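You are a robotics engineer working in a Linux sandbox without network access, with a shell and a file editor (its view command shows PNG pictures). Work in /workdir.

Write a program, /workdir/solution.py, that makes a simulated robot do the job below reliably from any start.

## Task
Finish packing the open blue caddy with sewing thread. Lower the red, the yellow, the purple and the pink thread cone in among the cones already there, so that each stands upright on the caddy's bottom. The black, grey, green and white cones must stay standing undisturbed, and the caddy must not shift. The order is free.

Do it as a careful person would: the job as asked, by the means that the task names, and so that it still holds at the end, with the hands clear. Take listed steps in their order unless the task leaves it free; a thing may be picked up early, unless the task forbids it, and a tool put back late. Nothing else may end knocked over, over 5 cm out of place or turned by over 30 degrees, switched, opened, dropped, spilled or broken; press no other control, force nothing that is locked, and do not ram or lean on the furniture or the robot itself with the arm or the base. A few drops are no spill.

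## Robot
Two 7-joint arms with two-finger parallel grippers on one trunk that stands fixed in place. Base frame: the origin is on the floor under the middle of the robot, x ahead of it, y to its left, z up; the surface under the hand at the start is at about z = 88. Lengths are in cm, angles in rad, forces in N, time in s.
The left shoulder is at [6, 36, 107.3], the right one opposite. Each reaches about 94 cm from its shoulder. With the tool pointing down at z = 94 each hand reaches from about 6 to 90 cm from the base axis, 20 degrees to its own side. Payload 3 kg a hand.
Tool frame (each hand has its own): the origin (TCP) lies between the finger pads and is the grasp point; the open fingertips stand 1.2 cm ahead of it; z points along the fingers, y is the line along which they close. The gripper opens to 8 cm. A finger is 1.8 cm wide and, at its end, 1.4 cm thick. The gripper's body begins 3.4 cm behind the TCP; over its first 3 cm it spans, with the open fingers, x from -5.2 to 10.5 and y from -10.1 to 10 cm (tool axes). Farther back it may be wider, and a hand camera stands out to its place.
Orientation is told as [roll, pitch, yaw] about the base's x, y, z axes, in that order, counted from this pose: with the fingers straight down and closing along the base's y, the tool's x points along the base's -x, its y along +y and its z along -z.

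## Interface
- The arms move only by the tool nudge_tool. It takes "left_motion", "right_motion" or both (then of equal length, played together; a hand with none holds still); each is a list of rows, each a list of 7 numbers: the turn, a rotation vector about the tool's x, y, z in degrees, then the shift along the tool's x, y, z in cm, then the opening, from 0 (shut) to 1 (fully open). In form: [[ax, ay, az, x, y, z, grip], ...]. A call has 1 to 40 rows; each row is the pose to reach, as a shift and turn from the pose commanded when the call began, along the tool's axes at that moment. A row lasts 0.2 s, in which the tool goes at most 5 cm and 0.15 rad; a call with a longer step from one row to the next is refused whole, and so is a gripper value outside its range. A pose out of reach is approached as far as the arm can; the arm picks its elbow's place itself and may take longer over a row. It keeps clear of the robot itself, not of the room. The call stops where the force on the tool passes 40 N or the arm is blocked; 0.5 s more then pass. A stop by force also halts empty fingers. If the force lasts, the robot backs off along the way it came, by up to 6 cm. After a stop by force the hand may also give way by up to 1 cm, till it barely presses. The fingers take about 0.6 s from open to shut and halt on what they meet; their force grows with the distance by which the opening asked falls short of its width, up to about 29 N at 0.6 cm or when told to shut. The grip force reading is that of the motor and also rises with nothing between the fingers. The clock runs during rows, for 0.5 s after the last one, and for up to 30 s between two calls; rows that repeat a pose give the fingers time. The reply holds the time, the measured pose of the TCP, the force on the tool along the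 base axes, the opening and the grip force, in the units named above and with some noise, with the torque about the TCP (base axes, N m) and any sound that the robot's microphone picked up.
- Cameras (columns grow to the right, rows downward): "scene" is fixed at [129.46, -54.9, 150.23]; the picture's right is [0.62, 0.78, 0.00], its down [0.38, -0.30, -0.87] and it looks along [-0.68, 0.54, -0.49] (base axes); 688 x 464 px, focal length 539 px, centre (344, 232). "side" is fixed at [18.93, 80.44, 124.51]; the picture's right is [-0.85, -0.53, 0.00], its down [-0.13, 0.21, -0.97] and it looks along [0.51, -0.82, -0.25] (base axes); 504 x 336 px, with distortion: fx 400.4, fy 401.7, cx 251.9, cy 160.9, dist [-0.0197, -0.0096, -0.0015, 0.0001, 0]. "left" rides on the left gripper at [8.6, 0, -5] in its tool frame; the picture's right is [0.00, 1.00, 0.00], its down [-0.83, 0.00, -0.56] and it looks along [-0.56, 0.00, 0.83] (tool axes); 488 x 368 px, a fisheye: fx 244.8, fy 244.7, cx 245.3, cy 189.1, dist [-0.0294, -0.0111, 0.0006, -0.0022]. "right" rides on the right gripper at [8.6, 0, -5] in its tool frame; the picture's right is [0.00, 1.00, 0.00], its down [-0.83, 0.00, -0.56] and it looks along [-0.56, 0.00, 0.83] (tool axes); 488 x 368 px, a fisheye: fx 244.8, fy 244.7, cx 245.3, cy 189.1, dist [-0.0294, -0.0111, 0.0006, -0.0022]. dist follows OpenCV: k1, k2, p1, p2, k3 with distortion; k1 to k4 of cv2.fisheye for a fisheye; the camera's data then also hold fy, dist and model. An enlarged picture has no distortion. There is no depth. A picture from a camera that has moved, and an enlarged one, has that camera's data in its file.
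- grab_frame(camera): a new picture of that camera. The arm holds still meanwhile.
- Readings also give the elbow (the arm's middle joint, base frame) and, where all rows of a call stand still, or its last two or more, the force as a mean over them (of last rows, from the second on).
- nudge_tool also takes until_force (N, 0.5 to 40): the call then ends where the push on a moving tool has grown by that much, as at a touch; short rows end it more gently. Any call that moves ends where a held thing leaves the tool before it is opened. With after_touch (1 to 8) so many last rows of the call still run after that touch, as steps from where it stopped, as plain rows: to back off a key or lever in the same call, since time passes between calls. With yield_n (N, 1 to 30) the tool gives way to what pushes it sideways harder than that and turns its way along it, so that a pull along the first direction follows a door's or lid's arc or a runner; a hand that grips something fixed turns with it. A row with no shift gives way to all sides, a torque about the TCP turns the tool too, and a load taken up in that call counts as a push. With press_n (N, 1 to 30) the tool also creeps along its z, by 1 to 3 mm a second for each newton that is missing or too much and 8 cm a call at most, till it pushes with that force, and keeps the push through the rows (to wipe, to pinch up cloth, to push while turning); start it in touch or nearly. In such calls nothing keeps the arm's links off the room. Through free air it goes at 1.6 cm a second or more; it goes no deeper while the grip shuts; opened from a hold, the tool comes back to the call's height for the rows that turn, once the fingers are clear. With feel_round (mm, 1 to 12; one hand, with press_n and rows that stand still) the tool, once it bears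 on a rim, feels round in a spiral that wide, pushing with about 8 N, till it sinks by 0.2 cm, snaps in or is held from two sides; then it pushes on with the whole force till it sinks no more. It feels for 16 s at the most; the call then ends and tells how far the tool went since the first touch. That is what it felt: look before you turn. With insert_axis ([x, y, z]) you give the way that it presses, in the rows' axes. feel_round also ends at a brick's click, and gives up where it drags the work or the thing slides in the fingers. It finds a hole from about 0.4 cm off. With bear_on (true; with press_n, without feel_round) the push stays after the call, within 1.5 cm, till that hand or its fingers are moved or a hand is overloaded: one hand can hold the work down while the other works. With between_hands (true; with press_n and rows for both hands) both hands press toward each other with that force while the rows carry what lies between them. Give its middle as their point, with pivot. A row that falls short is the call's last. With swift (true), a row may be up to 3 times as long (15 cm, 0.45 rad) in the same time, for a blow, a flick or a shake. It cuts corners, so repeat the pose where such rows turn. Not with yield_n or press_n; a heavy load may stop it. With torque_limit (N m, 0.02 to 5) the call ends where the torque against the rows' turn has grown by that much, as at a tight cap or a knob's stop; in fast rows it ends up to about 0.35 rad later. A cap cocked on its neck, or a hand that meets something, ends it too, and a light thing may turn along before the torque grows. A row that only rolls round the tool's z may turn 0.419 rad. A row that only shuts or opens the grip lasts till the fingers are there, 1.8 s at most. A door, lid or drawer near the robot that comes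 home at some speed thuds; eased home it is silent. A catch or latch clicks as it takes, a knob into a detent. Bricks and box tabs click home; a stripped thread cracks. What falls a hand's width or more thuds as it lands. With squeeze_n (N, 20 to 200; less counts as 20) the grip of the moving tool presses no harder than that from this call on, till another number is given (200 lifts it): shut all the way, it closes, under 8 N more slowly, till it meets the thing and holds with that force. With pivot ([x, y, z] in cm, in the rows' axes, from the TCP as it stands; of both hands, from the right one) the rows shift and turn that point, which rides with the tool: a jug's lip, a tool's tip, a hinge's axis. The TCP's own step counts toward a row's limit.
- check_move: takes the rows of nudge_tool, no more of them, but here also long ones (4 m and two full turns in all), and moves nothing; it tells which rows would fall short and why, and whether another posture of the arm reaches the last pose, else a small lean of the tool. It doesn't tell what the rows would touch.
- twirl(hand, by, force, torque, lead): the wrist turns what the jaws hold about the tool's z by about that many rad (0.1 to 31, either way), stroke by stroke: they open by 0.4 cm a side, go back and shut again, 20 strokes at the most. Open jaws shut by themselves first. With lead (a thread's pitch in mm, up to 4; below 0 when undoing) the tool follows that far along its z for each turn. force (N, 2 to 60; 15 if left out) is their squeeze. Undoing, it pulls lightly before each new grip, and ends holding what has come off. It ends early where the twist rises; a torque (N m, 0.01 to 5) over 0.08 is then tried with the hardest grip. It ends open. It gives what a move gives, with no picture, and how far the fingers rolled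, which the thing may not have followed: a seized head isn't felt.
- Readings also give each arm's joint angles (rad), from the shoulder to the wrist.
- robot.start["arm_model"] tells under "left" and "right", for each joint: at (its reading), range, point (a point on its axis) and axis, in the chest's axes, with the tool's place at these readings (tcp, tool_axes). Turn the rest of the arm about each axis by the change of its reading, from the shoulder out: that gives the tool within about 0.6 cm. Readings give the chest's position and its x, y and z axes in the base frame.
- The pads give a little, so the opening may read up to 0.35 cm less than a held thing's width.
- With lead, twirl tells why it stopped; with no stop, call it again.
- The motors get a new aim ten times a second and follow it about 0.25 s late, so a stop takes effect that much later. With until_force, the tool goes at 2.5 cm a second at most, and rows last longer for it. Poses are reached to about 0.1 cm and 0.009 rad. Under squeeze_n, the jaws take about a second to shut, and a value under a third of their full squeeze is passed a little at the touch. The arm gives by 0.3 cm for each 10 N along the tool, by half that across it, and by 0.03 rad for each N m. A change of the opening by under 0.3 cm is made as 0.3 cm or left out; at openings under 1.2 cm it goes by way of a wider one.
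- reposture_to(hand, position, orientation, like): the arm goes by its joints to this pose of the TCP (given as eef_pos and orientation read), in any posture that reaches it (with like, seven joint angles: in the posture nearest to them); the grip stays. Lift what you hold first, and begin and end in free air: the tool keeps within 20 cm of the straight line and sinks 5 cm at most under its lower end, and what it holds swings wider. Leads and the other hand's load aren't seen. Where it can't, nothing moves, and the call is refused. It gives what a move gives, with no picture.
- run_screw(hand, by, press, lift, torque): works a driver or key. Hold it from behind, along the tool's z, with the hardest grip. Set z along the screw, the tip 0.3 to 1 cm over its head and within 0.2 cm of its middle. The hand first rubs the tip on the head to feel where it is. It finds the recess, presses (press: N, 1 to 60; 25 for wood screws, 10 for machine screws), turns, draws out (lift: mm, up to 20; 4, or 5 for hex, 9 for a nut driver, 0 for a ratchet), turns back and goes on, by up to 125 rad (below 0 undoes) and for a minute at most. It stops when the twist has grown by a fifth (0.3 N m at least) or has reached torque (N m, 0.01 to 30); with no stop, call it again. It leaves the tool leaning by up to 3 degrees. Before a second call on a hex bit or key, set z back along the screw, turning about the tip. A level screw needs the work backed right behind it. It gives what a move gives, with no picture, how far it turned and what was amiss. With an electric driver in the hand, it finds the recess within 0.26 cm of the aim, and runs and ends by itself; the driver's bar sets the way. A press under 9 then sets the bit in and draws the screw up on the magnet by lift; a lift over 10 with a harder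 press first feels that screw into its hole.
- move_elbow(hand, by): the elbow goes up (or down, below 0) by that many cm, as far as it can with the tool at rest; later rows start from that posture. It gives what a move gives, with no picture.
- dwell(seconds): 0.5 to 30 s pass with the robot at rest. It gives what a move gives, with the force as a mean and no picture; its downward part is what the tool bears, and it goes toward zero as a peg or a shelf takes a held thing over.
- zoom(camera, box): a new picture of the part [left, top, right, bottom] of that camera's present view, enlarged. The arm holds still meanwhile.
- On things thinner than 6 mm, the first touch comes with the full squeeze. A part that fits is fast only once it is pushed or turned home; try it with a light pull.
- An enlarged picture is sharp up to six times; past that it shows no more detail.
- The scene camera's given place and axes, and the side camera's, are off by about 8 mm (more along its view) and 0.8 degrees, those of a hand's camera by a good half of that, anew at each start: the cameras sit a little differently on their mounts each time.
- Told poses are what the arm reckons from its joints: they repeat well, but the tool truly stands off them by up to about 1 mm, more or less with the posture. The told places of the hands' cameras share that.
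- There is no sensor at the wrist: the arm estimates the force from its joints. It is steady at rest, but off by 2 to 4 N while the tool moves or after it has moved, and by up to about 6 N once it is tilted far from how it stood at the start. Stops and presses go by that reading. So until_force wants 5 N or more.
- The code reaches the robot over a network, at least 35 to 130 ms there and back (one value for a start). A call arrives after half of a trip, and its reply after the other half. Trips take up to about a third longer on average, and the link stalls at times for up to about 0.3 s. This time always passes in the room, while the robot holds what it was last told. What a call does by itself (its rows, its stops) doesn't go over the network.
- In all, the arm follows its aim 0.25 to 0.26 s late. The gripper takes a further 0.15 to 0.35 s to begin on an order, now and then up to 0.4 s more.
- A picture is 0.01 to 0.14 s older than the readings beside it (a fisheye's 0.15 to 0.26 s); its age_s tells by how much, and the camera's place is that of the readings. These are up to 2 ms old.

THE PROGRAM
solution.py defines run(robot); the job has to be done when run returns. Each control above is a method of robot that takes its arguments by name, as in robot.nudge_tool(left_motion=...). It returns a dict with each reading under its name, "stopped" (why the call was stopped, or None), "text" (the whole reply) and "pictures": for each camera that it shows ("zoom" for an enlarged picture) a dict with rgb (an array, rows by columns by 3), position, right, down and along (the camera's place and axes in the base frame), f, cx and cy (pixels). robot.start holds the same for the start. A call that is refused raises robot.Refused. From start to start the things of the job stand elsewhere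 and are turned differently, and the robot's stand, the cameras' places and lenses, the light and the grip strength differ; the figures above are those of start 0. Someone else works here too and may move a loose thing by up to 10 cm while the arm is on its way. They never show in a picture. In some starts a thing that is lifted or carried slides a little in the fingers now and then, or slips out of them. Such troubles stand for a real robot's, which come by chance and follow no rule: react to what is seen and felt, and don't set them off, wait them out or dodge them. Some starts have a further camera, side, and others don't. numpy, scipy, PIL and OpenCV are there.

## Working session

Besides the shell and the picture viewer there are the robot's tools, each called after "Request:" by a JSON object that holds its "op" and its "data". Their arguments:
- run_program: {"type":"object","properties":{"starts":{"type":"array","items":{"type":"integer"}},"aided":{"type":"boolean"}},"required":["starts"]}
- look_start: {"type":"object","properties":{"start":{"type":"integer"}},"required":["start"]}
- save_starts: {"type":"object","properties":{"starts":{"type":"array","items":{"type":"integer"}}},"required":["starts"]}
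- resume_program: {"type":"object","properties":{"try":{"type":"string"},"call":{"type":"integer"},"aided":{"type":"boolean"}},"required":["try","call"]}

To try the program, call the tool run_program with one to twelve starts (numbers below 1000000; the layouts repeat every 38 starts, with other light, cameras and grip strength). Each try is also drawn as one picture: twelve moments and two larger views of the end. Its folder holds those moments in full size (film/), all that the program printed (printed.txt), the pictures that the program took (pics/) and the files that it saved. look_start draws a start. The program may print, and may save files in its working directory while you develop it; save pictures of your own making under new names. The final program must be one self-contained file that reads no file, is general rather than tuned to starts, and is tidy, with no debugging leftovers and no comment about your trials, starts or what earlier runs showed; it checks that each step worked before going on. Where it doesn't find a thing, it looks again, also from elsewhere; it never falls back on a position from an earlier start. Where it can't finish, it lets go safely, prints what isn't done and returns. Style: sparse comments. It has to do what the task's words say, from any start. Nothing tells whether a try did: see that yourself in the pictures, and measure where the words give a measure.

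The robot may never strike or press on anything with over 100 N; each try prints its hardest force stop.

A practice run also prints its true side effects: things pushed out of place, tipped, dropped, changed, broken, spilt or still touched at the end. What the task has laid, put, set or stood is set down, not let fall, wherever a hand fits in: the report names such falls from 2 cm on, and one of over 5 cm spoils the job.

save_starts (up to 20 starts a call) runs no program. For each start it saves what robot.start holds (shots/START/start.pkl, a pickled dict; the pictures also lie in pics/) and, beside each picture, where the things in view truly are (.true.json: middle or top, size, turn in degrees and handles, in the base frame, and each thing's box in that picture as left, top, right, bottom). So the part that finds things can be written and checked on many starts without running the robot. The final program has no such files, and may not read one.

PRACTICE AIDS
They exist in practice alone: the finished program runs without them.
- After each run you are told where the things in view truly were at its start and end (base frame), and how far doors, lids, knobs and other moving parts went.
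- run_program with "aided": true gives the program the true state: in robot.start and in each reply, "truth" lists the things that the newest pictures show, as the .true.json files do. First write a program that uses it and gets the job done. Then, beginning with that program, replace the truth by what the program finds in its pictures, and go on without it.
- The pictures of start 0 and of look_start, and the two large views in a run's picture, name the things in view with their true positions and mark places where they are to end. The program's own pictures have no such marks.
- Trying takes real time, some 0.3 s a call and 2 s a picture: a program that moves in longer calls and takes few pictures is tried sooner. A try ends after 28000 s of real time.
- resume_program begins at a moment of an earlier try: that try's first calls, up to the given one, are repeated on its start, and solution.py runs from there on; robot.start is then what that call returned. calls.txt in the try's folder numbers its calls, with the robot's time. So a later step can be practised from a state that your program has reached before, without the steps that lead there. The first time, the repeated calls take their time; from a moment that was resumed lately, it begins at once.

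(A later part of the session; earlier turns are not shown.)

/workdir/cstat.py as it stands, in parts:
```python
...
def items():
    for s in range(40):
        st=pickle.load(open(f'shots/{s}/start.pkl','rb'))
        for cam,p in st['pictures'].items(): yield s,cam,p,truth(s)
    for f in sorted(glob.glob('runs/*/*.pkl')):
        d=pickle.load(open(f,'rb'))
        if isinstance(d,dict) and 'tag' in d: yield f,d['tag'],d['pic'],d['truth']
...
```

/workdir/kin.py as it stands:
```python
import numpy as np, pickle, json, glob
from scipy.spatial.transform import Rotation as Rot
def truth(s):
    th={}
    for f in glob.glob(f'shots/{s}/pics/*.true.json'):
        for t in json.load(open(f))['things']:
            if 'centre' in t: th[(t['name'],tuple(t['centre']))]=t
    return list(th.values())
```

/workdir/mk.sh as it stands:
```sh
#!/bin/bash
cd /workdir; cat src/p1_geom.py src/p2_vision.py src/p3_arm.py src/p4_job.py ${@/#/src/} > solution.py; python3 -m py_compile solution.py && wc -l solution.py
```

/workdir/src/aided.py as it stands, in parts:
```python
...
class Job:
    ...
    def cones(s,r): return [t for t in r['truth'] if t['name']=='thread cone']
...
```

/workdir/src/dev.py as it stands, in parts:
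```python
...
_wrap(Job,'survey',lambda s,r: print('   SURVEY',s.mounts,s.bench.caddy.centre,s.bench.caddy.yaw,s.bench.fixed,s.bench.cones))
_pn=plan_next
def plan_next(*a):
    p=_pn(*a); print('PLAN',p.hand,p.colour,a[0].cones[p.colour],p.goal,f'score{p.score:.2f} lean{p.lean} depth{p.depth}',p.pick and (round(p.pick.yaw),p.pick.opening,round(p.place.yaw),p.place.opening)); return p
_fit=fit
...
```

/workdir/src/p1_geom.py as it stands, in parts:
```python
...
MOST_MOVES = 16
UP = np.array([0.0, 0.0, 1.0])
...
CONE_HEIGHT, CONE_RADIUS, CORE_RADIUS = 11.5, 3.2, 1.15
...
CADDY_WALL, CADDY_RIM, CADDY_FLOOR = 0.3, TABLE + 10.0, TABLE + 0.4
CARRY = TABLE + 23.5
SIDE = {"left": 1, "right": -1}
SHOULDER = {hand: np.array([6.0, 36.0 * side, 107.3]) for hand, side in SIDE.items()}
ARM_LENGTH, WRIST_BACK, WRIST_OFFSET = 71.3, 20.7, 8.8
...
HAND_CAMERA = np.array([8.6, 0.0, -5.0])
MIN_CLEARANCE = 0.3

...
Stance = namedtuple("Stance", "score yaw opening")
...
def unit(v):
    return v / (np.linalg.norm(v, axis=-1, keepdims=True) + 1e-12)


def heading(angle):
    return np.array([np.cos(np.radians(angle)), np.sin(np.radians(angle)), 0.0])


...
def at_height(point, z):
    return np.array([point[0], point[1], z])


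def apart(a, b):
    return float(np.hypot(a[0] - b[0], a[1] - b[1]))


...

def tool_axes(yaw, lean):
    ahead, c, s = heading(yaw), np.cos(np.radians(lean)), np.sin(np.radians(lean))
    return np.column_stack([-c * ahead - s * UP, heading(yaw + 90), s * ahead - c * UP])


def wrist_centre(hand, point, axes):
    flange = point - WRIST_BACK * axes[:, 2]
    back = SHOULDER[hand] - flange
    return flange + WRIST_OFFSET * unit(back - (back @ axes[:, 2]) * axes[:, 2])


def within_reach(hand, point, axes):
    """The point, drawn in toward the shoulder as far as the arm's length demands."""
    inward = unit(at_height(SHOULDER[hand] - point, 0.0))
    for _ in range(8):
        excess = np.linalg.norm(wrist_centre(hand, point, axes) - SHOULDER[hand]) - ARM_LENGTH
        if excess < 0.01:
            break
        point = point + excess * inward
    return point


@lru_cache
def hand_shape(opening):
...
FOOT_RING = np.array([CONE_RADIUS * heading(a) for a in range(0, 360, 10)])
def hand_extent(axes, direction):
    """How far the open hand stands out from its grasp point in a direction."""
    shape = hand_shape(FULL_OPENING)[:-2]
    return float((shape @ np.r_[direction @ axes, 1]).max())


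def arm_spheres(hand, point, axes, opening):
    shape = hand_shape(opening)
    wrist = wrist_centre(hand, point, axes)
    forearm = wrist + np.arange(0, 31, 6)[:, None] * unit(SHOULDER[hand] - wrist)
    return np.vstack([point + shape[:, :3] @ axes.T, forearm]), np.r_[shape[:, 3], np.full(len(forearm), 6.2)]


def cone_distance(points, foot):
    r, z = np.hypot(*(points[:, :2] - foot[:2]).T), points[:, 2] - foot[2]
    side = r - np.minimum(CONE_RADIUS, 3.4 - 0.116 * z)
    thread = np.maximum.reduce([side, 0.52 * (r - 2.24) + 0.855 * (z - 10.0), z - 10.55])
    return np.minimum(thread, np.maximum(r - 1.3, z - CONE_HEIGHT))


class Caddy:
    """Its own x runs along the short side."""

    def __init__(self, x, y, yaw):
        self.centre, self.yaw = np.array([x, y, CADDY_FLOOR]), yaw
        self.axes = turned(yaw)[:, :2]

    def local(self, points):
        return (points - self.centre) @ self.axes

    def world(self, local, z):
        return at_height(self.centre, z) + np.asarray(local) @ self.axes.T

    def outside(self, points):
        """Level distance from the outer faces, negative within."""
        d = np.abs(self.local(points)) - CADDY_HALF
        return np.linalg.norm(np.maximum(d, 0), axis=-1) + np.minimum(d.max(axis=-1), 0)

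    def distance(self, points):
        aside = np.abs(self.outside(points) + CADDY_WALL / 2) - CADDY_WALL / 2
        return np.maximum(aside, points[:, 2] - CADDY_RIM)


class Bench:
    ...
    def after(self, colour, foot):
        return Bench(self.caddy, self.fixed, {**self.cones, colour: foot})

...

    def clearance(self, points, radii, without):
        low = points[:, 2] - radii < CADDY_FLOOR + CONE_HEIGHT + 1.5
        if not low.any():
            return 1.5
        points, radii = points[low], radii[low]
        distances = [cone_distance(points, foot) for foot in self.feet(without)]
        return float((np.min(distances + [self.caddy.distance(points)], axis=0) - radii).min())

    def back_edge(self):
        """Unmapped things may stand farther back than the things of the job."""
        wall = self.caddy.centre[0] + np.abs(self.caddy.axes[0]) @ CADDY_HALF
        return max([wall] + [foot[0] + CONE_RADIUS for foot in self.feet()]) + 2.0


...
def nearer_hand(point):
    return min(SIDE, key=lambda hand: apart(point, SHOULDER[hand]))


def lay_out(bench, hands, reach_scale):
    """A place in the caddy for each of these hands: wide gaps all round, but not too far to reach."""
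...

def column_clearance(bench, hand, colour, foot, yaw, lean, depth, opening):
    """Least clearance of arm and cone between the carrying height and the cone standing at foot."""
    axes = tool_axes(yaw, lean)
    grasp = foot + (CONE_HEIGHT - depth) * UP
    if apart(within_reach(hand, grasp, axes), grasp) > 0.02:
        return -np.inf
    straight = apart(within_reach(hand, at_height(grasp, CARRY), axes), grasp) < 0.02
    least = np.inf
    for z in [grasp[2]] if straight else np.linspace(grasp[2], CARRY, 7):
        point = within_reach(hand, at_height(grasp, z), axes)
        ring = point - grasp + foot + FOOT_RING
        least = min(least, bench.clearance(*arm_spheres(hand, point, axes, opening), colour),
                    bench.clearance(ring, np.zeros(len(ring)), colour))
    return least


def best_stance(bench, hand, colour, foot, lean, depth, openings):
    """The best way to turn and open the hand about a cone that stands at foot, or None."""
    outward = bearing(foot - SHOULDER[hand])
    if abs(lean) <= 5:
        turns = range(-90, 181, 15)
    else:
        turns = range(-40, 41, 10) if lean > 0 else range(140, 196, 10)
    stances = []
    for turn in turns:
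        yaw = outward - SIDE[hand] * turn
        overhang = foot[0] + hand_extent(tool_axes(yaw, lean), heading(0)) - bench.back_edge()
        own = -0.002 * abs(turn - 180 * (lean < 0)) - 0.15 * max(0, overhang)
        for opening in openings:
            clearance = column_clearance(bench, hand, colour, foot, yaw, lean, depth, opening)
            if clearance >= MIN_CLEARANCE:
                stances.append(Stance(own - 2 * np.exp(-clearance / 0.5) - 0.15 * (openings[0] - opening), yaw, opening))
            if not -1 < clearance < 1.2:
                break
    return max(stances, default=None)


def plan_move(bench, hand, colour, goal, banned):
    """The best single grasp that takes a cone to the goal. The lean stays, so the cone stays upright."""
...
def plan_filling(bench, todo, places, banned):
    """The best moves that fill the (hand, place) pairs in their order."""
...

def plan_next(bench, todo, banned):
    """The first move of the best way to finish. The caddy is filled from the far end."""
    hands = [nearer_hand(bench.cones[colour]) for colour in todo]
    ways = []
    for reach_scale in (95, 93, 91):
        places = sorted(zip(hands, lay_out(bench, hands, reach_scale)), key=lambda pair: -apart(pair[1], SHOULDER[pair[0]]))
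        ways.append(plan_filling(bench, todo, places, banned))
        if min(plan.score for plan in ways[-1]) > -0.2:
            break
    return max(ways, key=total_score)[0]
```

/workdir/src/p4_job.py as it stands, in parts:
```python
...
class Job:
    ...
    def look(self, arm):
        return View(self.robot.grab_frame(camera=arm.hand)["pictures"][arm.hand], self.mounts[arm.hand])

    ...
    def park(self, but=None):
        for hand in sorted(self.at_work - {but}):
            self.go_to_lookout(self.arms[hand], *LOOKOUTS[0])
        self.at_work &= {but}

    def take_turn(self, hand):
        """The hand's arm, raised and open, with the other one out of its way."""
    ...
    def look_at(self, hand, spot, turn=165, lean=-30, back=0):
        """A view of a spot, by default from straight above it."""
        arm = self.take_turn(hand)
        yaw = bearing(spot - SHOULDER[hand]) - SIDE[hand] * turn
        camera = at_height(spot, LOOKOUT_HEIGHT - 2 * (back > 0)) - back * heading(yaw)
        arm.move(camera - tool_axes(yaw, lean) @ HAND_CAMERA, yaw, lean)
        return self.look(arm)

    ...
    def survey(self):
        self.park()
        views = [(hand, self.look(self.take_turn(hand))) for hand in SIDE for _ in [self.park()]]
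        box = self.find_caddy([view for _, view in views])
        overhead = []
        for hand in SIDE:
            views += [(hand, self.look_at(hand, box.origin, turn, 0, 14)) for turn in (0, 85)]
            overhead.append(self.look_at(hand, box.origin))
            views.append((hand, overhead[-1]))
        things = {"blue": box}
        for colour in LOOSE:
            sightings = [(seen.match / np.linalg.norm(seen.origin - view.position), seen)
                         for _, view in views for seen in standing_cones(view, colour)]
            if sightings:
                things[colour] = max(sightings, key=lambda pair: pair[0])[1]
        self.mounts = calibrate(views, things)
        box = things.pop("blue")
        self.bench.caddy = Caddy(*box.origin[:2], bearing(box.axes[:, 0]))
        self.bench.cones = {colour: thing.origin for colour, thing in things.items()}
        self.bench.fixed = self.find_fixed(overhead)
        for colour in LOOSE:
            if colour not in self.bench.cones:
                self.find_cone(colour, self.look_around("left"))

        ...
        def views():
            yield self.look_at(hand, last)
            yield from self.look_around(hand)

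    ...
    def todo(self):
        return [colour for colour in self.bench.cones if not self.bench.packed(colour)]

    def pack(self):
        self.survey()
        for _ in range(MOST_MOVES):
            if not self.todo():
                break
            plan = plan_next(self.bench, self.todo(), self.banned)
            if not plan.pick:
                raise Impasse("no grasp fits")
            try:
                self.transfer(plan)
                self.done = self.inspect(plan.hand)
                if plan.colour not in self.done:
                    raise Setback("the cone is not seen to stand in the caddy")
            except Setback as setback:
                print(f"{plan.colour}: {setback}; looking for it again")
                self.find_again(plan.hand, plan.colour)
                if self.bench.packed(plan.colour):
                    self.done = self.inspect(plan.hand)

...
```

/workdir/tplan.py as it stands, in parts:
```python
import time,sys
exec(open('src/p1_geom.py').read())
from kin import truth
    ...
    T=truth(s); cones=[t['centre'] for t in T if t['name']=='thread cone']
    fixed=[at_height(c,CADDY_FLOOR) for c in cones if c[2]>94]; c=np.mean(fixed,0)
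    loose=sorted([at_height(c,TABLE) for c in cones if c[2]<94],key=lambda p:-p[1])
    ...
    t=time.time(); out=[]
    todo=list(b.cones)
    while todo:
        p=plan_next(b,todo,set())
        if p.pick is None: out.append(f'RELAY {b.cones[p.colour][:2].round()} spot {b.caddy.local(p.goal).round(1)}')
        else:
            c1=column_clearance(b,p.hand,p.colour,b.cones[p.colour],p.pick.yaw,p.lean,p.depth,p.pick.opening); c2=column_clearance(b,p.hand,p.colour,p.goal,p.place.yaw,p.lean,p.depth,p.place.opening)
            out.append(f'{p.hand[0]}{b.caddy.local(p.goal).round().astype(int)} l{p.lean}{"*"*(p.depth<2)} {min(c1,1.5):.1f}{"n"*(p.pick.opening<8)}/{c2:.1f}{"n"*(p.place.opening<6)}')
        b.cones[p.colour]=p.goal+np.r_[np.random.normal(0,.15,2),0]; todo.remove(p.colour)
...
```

```bash
cd /workdir && python3 - <<'E'
s=open('src/p1_geom.py').read()
a=s.index('def plan_next(')
s=s[:a]+'''def shifted(bench, plans, banned, rng):
    """The same moves with some of their goals a little elsewhere."""
    for plan in plans:
        goal = plan.goal + at_height(rng.normal(0, 0.45, 2), 0) * (rng.random() < 0.5)
        yield plan_move(bench, plan.hand, plan.colour, goal, banned)
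        bench = bench.after(plan.colour, goal)


def plan_job(bench, todo, banned, earlier):
    """Moves that fill the caddy from the far end. Where room is tight, more ways are tried and then refined."""
    def roomy(plans):
        return min(plan.score for plan in plans) > -0.2

    hands = [nearer_hand(bench.cones[colour]) for colour in todo]
    ways = []
    for reach_scale in (95, 93):
        places = zip(hands, lay_out(bench, hands, reach_scale))
        ways.append(plan_filling(bench, todo, sorted(places, key=lambda pair: -apart(pair[1], SHOULDER[pair[0]])), banned))
        if roomy(ways[-1]):
            return ways[-1]
    places = [(plan.hand, plan.goal) for plan in earlier if plan.colour in todo]
    if sorted(hand for hand, _ in places) == sorted(hands):
        ways.append(plan_filling(bench, todo, places, banned))
    best, rng = max(ways, key=total_score), np.random.default_rng(0)
    for _ in range(20 * len(todo)):
        if not roomy(best):
            best = max(best, list(shifted(bench, best, banned, rng)), key=total_score)
    return best
'''
a=s.index('    def clearance(self'); b=s.index('    def back_edge')
s=s[:a]+'''    def clearance(self, points, radii, without):
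        """Least distance of the spheres from the caddy and the other cones; more than 1.5 cm is as good as 1.5."""
        low = points[:, 2] - radii < CADDY_FLOOR + CONE_HEIGHT + 1.5
        points, feet = points[low], np.array(self.feet(without))
        distances = np.minimum(cone_distance(points, feet).min(axis=0), self.caddy.distance(points))
        return float((distances - radii[low]).min(initial=1.5))

'''+s[b:]
a=s.index('def cone_distance'); b=s.index('class Caddy')
s=s[:a]+'''def cone_distance(points, feet):
    x, y, z = points.T[:, None] - feet.T[:, :, None]
    r = np.sqrt(x * x + y * y)
    side = r - np.minimum(CONE_RADIUS, 3.4 - 0.116 * z)
    thread = np.maximum(np.maximum(side, 0.52 * (r - 2.24) + 0.855 * (z - 10.0)), z - 10.55)
    return np.minimum(thread, np.maximum(r - 1.3, z - CONE_HEIGHT))


'''+s[b:]
a=s.index('def column_clearance'); b=s.index('def best_stance')
s=s[:a]+'''def column_clearance(bench, hand, colour, foot, axes, depth, opening):
    """Least clearance of arm and cone between the carrying height and the cone standing at foot."""
    grasp = foot + (CONE_HEIGHT - depth) * UP
    if overreach(hand, grasp, axes) > 0:
        return -np.inf
    least = np.inf
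    for z in np.linspace(grasp[2], CARRY, 7 if overreach(hand, at_height(grasp, CARRY), axes) > 0 else 1):
        point = within_reach(hand, at_height(grasp, z), axes)
        points, radii = arm_spheres(hand, point, axes, opening)
        points, radii = np.vstack([points, point - grasp + foot + FOOT_RING]), np.r_[radii, np.zeros(len(FOOT_RING))]
        least = min(least, bench.clearance(points, radii, colour))
        if least < MIN_CLEARANCE:
            break
    return least


'''+s[b:]
s=s.replace('''        overhang = foot[0] + hand_extent(tool_axes(yaw, lean), heading(0)) - bench.back_edge()
        own = -0.002 * abs(turn - 180 * (lean < 0)) - 0.15 * max(0, overhang)
        for opening in openings:
            clearance = column_clearance(bench, hand, colour, foot, yaw, lean, depth, opening)
            if clearance >= MIN_CLEARANCE:
                stances.append(Stance(own - 2 * np.exp(-clearance / 0.5) - 0.15 * (openings[0] - opening), yaw, opening))
''','''        axes = tool_axes(yaw, lean)
        for opening in openings:
            clearance = column_clearance(bench, hand, colour, foot, axes, depth, opening)
            if clearance >= MIN_CLEARANCE:
                overhang = max(0, foot[0] + hand_extent(axes, heading(0)) - bench.back_edge())
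                cost = 2 * np.exp(-clearance / 0.5) + 0.002 * abs(turn - 180 * (lean < 0))
                stances.append(Stance(-cost - 0.15 * (overhang + openings[0] - opening), yaw, opening))
''')
a=s.index('def within_reach'); b=s.index('@lru_cache')
s=s[:a]+'''def overreach(hand, point, axes):
    return np.linalg.norm(wrist_centre(hand, point, axes) - SHOULDER[hand]) - ARM_LENGTH


def within_reach(hand, point, axes):
    """The point, drawn in toward the shoulder as far as the arm's length demands."""
    for _ in range(8):
        excess = overreach(hand, point, axes)
        if excess < 0.01:
            break
        point = point + excess * unit(at_height(SHOULDER[hand] - point, 0))
    return point


'''+s[b:]
s=s.replace("MIN_CLEARANCE = 0.3","MIN_CLEARANCE = 0.2")
s=s.replace("def tool_axes(yaw, lean):","def tool_axes(yaw, lean):")
open('src/p1_geom.py','w').write(s)
s=open('tplan.py').read()
s=s.replace("p=plan_next(b,todo,set())","W=plan_job(b,todo,set(),W); p=W[0]").replace("todo=list(b.cones)","todo=list(b.cones); W=[]").replace("p.pick.yaw,p.lean,p.depth","tool_axes(p.pick.yaw,p.lean),p.depth").replace("p.place.yaw,p.lean,p.depth","tool_axes(p.place.yaw,p.lean),p.depth").replace("round().astype(int)} l","round(1)} l").replace("c=np.mean(fixed,0)","c=np.mean(fixed,0)+np.random.normal(0,.1,3); fixed=[f+at_height(np.random.normal(0,.1,2),0) for f in fixed]")
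open('tplan.py','w').write(s)
E
export OMP_NUM_THREADS=1 OPENBLAS_NUM_THREADS=1; (python3 tplan.py n 32 32 28 5 > /tmp/a1 & python3 tplan.py n 32 32 31 27  > /tmp/a2; wait); cat /tmp/a1 /tmp/a2
```

```text
32 90 87s r[ 2.  -0.6] l55 1.5/0.9 | l[-0.4  6.7] l-40* 1.5/0.6 | r[-0.6 -7.2] l-35 0.9/0.4n | l[-5.9  0.2] l25 1.5/0.8
32 90 65s r[ 2.1 -0.8] l55 1.5/0.9 | l[-0.1  6.5] l-40* 1.5/0.7n | r[-0.4 -7.4] l-30 1.2/0.5n | l[-5.9 -0.1] l25 1.5/0.8
28 82 65s l[ 5.5 -0.4] l30 1.5/1.0 | r[-0.1 -5.8] l-15 1.5/1.5 | l[0.  6.3] l5 1.5/1.0 | r[-6.2  2.2] l55 1.5/0.6
5 85 5s r[ 5.1 -0. ] l40 1.5/1.3 | l[-0.1  6. ] l-20 1.5/1.1 | r[-0.2 -5.8] l15 1.5/0.8 | l[-5.9  0.1] l20 1.5/1.2n
32 90 61s l[0.1 6.7] l-40* 1.5/0.7 | r[ 0.5 -5. ] l-35* 1.5/1.1 | l[-6.6  3.5] l20* 1.5/0.6 | r[-6.6 -3.4] l15 1.5/0.4n
32 90 65s r[ 2.4 -0.6] l55 1.5/0.9 | l[0.  6.8] l-40* 1.5/0.6 | r[-0.5 -7.1] l-30 1.2/0.3n | l[-5.8  0.6] l25 1.5/0.8
31 85 7s r[ 5.  -0.2] l40 1.5/1.3 | l[-0.2  5.8] l-20 1.5/1.2 | r[-0.2 -6. ] l15 1.5/0.8 | l[-5.8  0. ] l30 1.5/0.9
27 83 5s r[ 5.6 -0.4] l45 1.5/1.0 | l[0.  5.5] l-15 1.5/1.3 | r[-0.3 -5.8] l10 1.5/1.1 | l[-6. -0.] l30 1.5/0.7
```

```bash
cd /workdir && python3 - <<'E'
s=open('src/p4_job.py').read()
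s=s.replace('''        self.survey()
        for _ in range(MOST_MOVES):''','''        self.survey()
        plans = []
        for _ in range(MOST_MOVES):''')
s=s.replace('''            plan = plan_next(self.bench, self.todo(), self.banned)
''','''            plans = plan_job(self.bench, self.todo(), self.banned, plans)
            plan = plans[0]
''')
s=s.replace('''        views = [(hand, self.look(self.take_turn(hand))) for hand in SIDE for _ in [self.park()]]
''','''        views = [(hand, self.look(arm)) for hand, arm in self.arms.items()]
''')
s=s.replace('''        for hand in SIDE:
            views += [(hand, self.look_at(hand, box.origin, turn, 0, 14)) for turn in (0, 85)]
            overhead.append(self.look_at(hand, box.origin))
            views.append((hand, overhead[-1]))
''','''        for hand in sorted(SIDE, key=lambda hand: hand not in self.at_work):
            overhead.append(self.look_at(hand, box.origin))
            views.append((hand, overhead[-1]))
            views += [(hand, self.look_at(hand, box.origin, turn, 0, 14)) for turn in (85, 0)]
''')
open('src/p4_job.py','w').write(s)
s=open('src/dev.py').read()
s=s.replace("_pn=plan_next","_pn=plan_job").replace("def plan_next(*a):\n    p=_pn(*a);","def plan_job(*a):\n    W=_pn(*a); p=W[0];").replace("p.place.opening)); return p","p.place.opening)); return W")
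open('src/dev.py','w').write(s)
E
./mk.sh dev.py
```

```text
931 solution.py
```

Request:
{"op": "run_program", "data": {"starts": [32], "aided": true}}

```text
start 32: the program ran to its end; ended at 344 s after 134 calls; force stops 0; side effects: none; picture: runs/009_start32/film.png
truly, at the start (base frame, cm): thread cone middle [61.2, 8.4, 93.7], turned -62.0 degrees; room caddy top [90.1, -2.0, 88.3], turned -90.0 degrees; thread cone middle [92.1, 25.6, 93.7], turned 164.0 degrees; thread cone middle [74.5, -30.5, 93.7], turned -127.0 degrees; thread cone middle [93.1, -26.7, 93.7], turned 107.0 degrees; thread cone middle [96.6, 8.5, 94.1], turned 180.0 degrees; thread cone middle [96.6, -12.5, 94.1], turned 180.0 degrees; thread cone middle [83.6, 8.5, 94.1], turned 180.0 degrees; thread cone middle [83.6, -12.5, 94.1], turned 180.0 degrees; laundry list pad middle [73.0, -48.0, 88.4], turned -86.0 degrees
truly, at the end (base frame, cm): thread cone middle [90.4, 4.7, 94.1], turned -26.0 degrees; thread cone middle [84.2, -1.2, 94.1], turned 136.0 degrees; thread cone middle [92.5, -2.3, 94.1], turned -110.0 degrees; thread cone middle [89.7, -9.5, 94.1], turned 89.0 degrees; thread cone middle [96.6, 8.5, 94.1], turned 180.0 degrees; thread cone middle [96.6, -12.5, 94.1], turned 180.0 degrees; thread cone middle [83.6, 8.5, 94.1], turned 180.0 degrees; thread cone middle [83.6, -12.5, 94.1], turned 180.0 degrees; laundry list pad middle [73.0, -48.0, 88.4], turned -86.0 degrees
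truly, parts that move: bag sealer timer dial turns from -80 (shut) to 80 (open) degrees: -80 at the start, -80 to -80 on the way, -80 at the end; ticket printer power switch turns from 0 (shut) to 24 (open) degrees: -0 at the start, -0 to -0 on the way, -0 at the end; tickets drawer slides from 0 (shut) to 390 (open) mm: 0 at the start, 0 to 0 on the way, 0 at the end; bag sealer arm turns from 0 (shut) to 18 (open) degrees: -0 at the start, -0 to -0 on the way, -0 at the end; ticket printer print key slides from 0 (shut) to 3 (open) mm: -0 at the start, -0 to -0 on the way, -0 at the end
```

```bash
cd /workdir && grep -v "   look" runs/009_start32/log.txt | sed -n '17,75p' | cut -c1-200; grep -E "INSPECT|PLAN|HANG|:" runs/009_start32/log.txt | grep -v tcp | tail -22 | cut -c1-220; tail -1 runs/009_start32/log.txt
```

```text
  80.0 r tcp[ 74.39 -30.5  112.48] err0.04 y5 l50 op8.0 f[-1.7, 1.9, -0.4] rel[  0.11   0.   -18.78] cone[74.5, -30.5, 93.7] tilt0 
   CHECK every row is in reach
  83.5 r tcp[ 74.37 -30.55 106.26] err0.03 y5 l50 op8.0 f[-2.1, 1.0, 0.0] rel[  0.13   0.05 -12.56] cone[74.5, -30.5, 93.7] tilt0 
   fit grasp purple [ 74.26 -30.52  88.  ] moved0.13 m0.62
  85.8 r tcp[ 74.2  -30.57 103.25] err0.09 y5 l50 op8.0 f[-0.9, 1.1, -0.5] rel[ 0.3   0.07 -9.55] cone[74.5, -30.5, 93.7] tilt0 
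   fit grasp purple [ 74.22 -30.47  88.  ] moved0.06 m0.81
  88.0 r tcp[ 74.21 -30.47 100.12] err0.04 y5 l50 op8.0 f[-2.1, 1.1, -0.6] rel[ 0.29 -0.03 -6.42] cone[74.5, -30.5, 93.7] tilt0 
   fit grasp purple [ 74.23 -30.51  88.  ] moved0.04 m0.76
  90.3 r tcp[ 74.26 -30.52  97.07] err0.04 y5 l50 op8.0 f[-1.4, 1.6, 0.3] rel[ 0.24  0.02 -3.37] cone[74.5, -30.5, 93.7] tilt0 
   fit grasp purple [ 74.23 -30.46  88.  ] moved0.05 m0.64
  91.9 r tcp[ 74.2  -30.45  97.09] err0.03 y5 l50 op8.0 f[-0.2, 2.6, -0.5] rel[ 0.3  -0.05 -3.39] cone[74.5, -30.5, 93.7] tilt0 
  93.9 r tcp[ 74.22 -30.42  97.12] err0.04 y5 l50 op4.98 f[-0.3, 1.6, -0.7] rel[ 0.28  0.02 -3.32] cone[74.5, -30.4, 93.8] tilt1 
  97.1 r tcp[ 74.22 -30.42 111.51] err0.03 y5 l50 op4.98 f[-1.9, 1.9, -1.5] rel[ 0.28  0.02 -3.31] cone[74.5, -30.4, 108.2] tilt1 
   fit hang purple [ 74.17 -30.52 102.75] moved0.11 m0.91
   HANG [ 0.   -0.   -8.76] 2.6
  98.8 r tcp[ 74.22 -30.43 111.5 ] err0.01 y5 l50 op4.98 f[-1.9, 1.9, -1.6] rel[ 0.28  0.03 -3.3 ] cone[74.5, -30.4, 108.2] tilt1 
  102.8 r tcp[ 91.63  -2.44 111.47] err0.04 y21 l50 op4.98 f[-1.8, 1.6, -1.2] rel[ 0.27  0.14 -3.27] cone[91.9, -2.3, 108.2] tilt1 
   fit hang purple [ 91.62  -2.49 102.71] moved0.06 m0.88
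   HANG [ 0.    0.   -8.76] 2.4
  104.5 r tcp[ 91.62  -2.43 111.47] err0.05 y21 l50 op4.98 f[-1.7, 1.6, -1.3] rel[ 0.28  0.13 -3.27] cone[91.9, -2.3, 108.2] tilt1 
  110.4 r tcp[92.14 -2.26 99.15] err0.03 y21 l50 op4.98 f[-0.9, 1.2, -0.8] rel[ 0.26  0.06 -3.35] cone[92.4, -2.2, 95.8] tilt1 
  113.3 r tcp[92.18 -2.26 97.49] err1.33 y22 l50 op4.98 f[-0.4, 1.9, 0.3] rel[ 0.32  0.16 -3.29] cone[92.5, -2.1, 94.2] tilt1 stopped in row 11 (right hand): the force on the tool changed by as much a
  114.4 r tcp[92.17 -2.25 97.5 ] err0.02 y22 l50 op6.58 f[-1.3, 2.0, 0.9] rel[ 0.33  0.05 -3.4 ] cone[92.5, -2.2, 94.1] tilt0 
  117.6 r tcp[ 91.71  -2.39 111.43] err0.08 y22 l50 op6.58 f[-0.1, 1.0, 0.3] rel[  0.79   0.19 -17.33] cone[92.5, -2.2, 94.1] tilt0 
  118.8 r tcp[ 91.67  -2.39 111.5 ] err0.06 y22 l50 op7.98 f[-0.8, 1.4, -0.1] rel[  0.83   0.19 -17.4 ] cone[92.5, -2.2, 94.1] tilt0 
  122.9 r tcp[ 75.91  -7.5  113.47] err0.10 y104 l10 op7.98 f[1.4, -0.3, 0.7] rel[  7.69  -5.   -19.37] cone[83.6, -12.5, 94.1] tilt0 
  127.0 r tcp[ 84.82  -2.71 115.37] err0.05 y187 l-30 op7.98 f[-0.7, 1.2, -1.0] rel[  7.68   0.51 -21.27] cone[92.5, -2.2, 94.1] tilt0 
   fit inspect blue [90.   -2.05 88.  ] moved0.04 m0.97
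   fit inspect purple [92.32 -2.25 88.4 ] moved0.20 m1.00
   INSPECT ['purple'] {'purple': array([92.32, -2.21])}
PLAN left red [61.07  8.42 88.  ] [90.25  4.74 88.4 ] score-0.73 lean-40 depth1.8 (-207, 8.0, -170, 5.7)
  155.8 r tcp[ 68.41 -22.3  119.76] err0.10 y103 l-9 op7.98 f[-0.1, 0.2, -0.5]  
  159.6 r tcp[ 52.01 -41.95 124.09] err0.10 y18 l12 op7.98 f[1.2, 0.3, 0.1]  
  163.7 l tcp[ 56.49  25.18 118.22] err0.06 y-112 l-14 op8.0 f[0.2, 1.2, -0.2]  
  167.8 l tcp[ 61.01   8.43 112.46] err0.07 y-207 l-40 op8.0 f[-1.2, 0.0, 0.0] rel[  0.19  -0.03 -18.76] cone[61.2, 8.4, 93.7] tilt0 
   CHECK every row is in reach
  172.8 l tcp[ 60.98   8.36 102.36] err0.11 y-207 l-40 op8.0 f[-0.7, -0.4, 0.6] rel[ 0.22  0.04 -8.66] cone[61.2, 8.4, 93.7] tilt0 
   fit grasp red [61.06  8.41 88.  ] moved0.01 m1.00
  174.5 l tcp[ 61.03   8.42 100.81] err0.04 y-207 l-40 op8.0 f[-1.8, 0.0, 2.3] rel[ 0.17 -0.02 -7.11] cone[61.2, 8.4, 93.7] tilt0 
   fit grasp red [61.06  8.41 88.  ] moved0.01 m0.99
  176.2 l tcp[61.08  8.35 99.3 ] err0.07 y-207 l-40 op8.0 f[-1.6, -1.4, 0.4] rel[ 0.12  0.05 -5.6 ] cone[61.2, 8.4, 93.7] tilt0 
   fit grasp red [61.03  8.45 88.  ] moved0.05 m0.99
  178.0 l tcp[61.06  8.43 97.73] err0.05 y-207 l-40 op8.0 f[-1.1, -1.0, 0.4] rel[ 0.14 -0.03 -4.03] cone[61.2, 8.4, 93.7] tilt0 
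   fit grasp red [61.01  8.41 88.  ] moved0.05 m0.88
  179.6 l tcp[61.06  8.43 97.73] err0.06 y-207 l-40 op8.0 f[-1.0, -0.9, 0.5] rel[ 0.14 -0.03 -4.03] cone[61.2, 8.4, 93.7] tilt0 
  181.4 l tcp[61.03  8.4  97.75] err0.05 y-207 l-40 op4.94 f[-0.6, 0.3, 2.8] rel[ 0.17 -0.1  -3.95] cone[61.2, 8.3, 93.8] tilt0 
  184.6 l tcp[ 60.95   8.41 111.45] err0.09 y-207 l-40 op4.94 f[-1.0, 0.0, -2.8] rel[ 0.15 -0.01 -3.95] cone[61.1, 8.4, 107.5] tilt1 
   fit hang red [ 61.03   8.44 101.92] moved0.08 m0.86
   HANG [ 0.   -0.   -9.53] 0.6
  186.3 l tcp[ 60.99   8.38 111.73] err0.04 y-207 l-40 op4.94 f[-0.5, 0.3, -2.6] rel[ 0.11 -0.08 -3.93] cone[61.1, 8.3, 107.8] tilt1 
  189.9 l tcp[ 88.71   5.37 111.71] err0.06 y-170 l-40 op4.94 f[-0.5, -0.8, -0.5] rel[ 0.09  0.03 -4.01] cone[88.8, 5.4, 107.7] tilt0 
   fit hang red [ 88.72   5.51 102.16] moved0.14 m0.78
   HANG [ 0.    0.   -9.55] 0.5
  191.8 l tcp[ 88.69   5.37 111.74] err0.06 y-170 l-40 op4.94 f[-0.6, -0.8, -0.5] rel[ 0.11  0.03 -3.94] cone[88.8, 5.4, 107.8] tilt0 
  197.5 l tcp[90.27  4.71 99.93] err0.04 y-170 l-40 op4.94 f[-0.6, -0.5, -0.6] rel[ 0.13 -0.01 -3.93] cone[90.4, 4.7, 96.0] tilt0 
  200.5 l tcp[90.24  4.73 98.11] err1.16 y-170 l-40 op4.94 f[0.2, 0.2, 1.3] rel[ 0.16 -0.03 -3.91] cone[90.4, 4.7, 94.2] tilt0 stopped in row 12 (left hand): the force on the tool changed by as much a
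  201.8 l tcp[90.24  4.73 98.1 ] err0.01 y-170 l-40 op5.73 f[0.1, 0.1, 1.1] rel[ 0.16 -0.03 -4.  ] cone[90.4, 4.7, 94.1] tilt0 
  204.8 l tcp[ 88.77   5.2  111.5 ] err0.09 y-170 l-40 op5.73 f[0.1, 1.5, -0.4] rel[  1.63  -0.5  -17.4 ] cone[90.4, 4.7, 94.1] tilt0 
  206.1 l tcp[ 88.77   5.2  111.48] err0.07 y-170 l-40 op8.0 f[0.2, 1.5, -0.4] rel[  1.63  -0.5  -17.38] cone[90.4, 4.7, 94.1] tilt0 
   SURVEY {'left': array([ 0.17, -0.2 , -0.28,  0.05,  0.15,  0.13]), 'right': array([ 0.27,  0.14,  0.59, -0.24,  0.18, -0.09])} [89.99 -2.01 88.4 ] 0.1352290614055123 [array([ 96.51, -12.55,  88.4 ]), array([ 83.46, -1
PLAN right purple [ 74.39 -30.54  88.  ] [92.13 -2.24 88.4 ] score0.01 lean50 depth2.4 (5, 8.0, 21, 6.6)
   HANG [ 0.   -0.   -8.76] 2.6
   HANG [ 0.    0.   -8.76] 2.4
   INSPECT ['purple'] {'purple': array([92.32, -2.21])}
PLAN left red [61.07  8.42 88.  ] [90.25  4.74 88.4 ] score-0.73 lean-40 depth1.8 (-207, 8.0, -170, 5.7)
   HANG [ 0.   -0.   -9.53] 0.6
   HANG [ 0.    0.   -9.55] 0.5
   INSPECT ['red', 'purple'] {'red': array([90.3 ,  4.82]), 'purple': array([92.33, -2.2 ])}
PLAN right pink [ 92.94 -26.6   88.  ] [89.51 -9.46 88.4 ] score-0.44 lean-30 depth2.4 (186, 8.0, 168, 6.6)
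   HANG [-0.   -0.   -8.89] 0.2
   HANG [ 0.   -0.   -8.87] 0.1
   INSPECT ['red', 'purple', 'pink'] {'red': array([90.28,  4.83]), 'purple': array([92.3 , -2.22]), 'pink': array([89.54, -9.54])}
PLAN left yellow [91.96 25.63 88.  ] [84.17 -1.1  88.4 ] score0.30 lean25 depth2.4 (-7, 8.0, -35, 5.7)
   HANG [-0. -0. -9.] 0.6
   HANG [-0.   -0.   -8.88] 1.1
   INSPECT ['red', 'yellow', 'purple', 'pink'] {'red': array([90.29,  4.82]), 'yellow': array([84.03, -1.14]), 'purple': array([92.36, -2.2 ]), 'pink': array([89.6 , -9.53])}
All four cones stand in the caddy.
```

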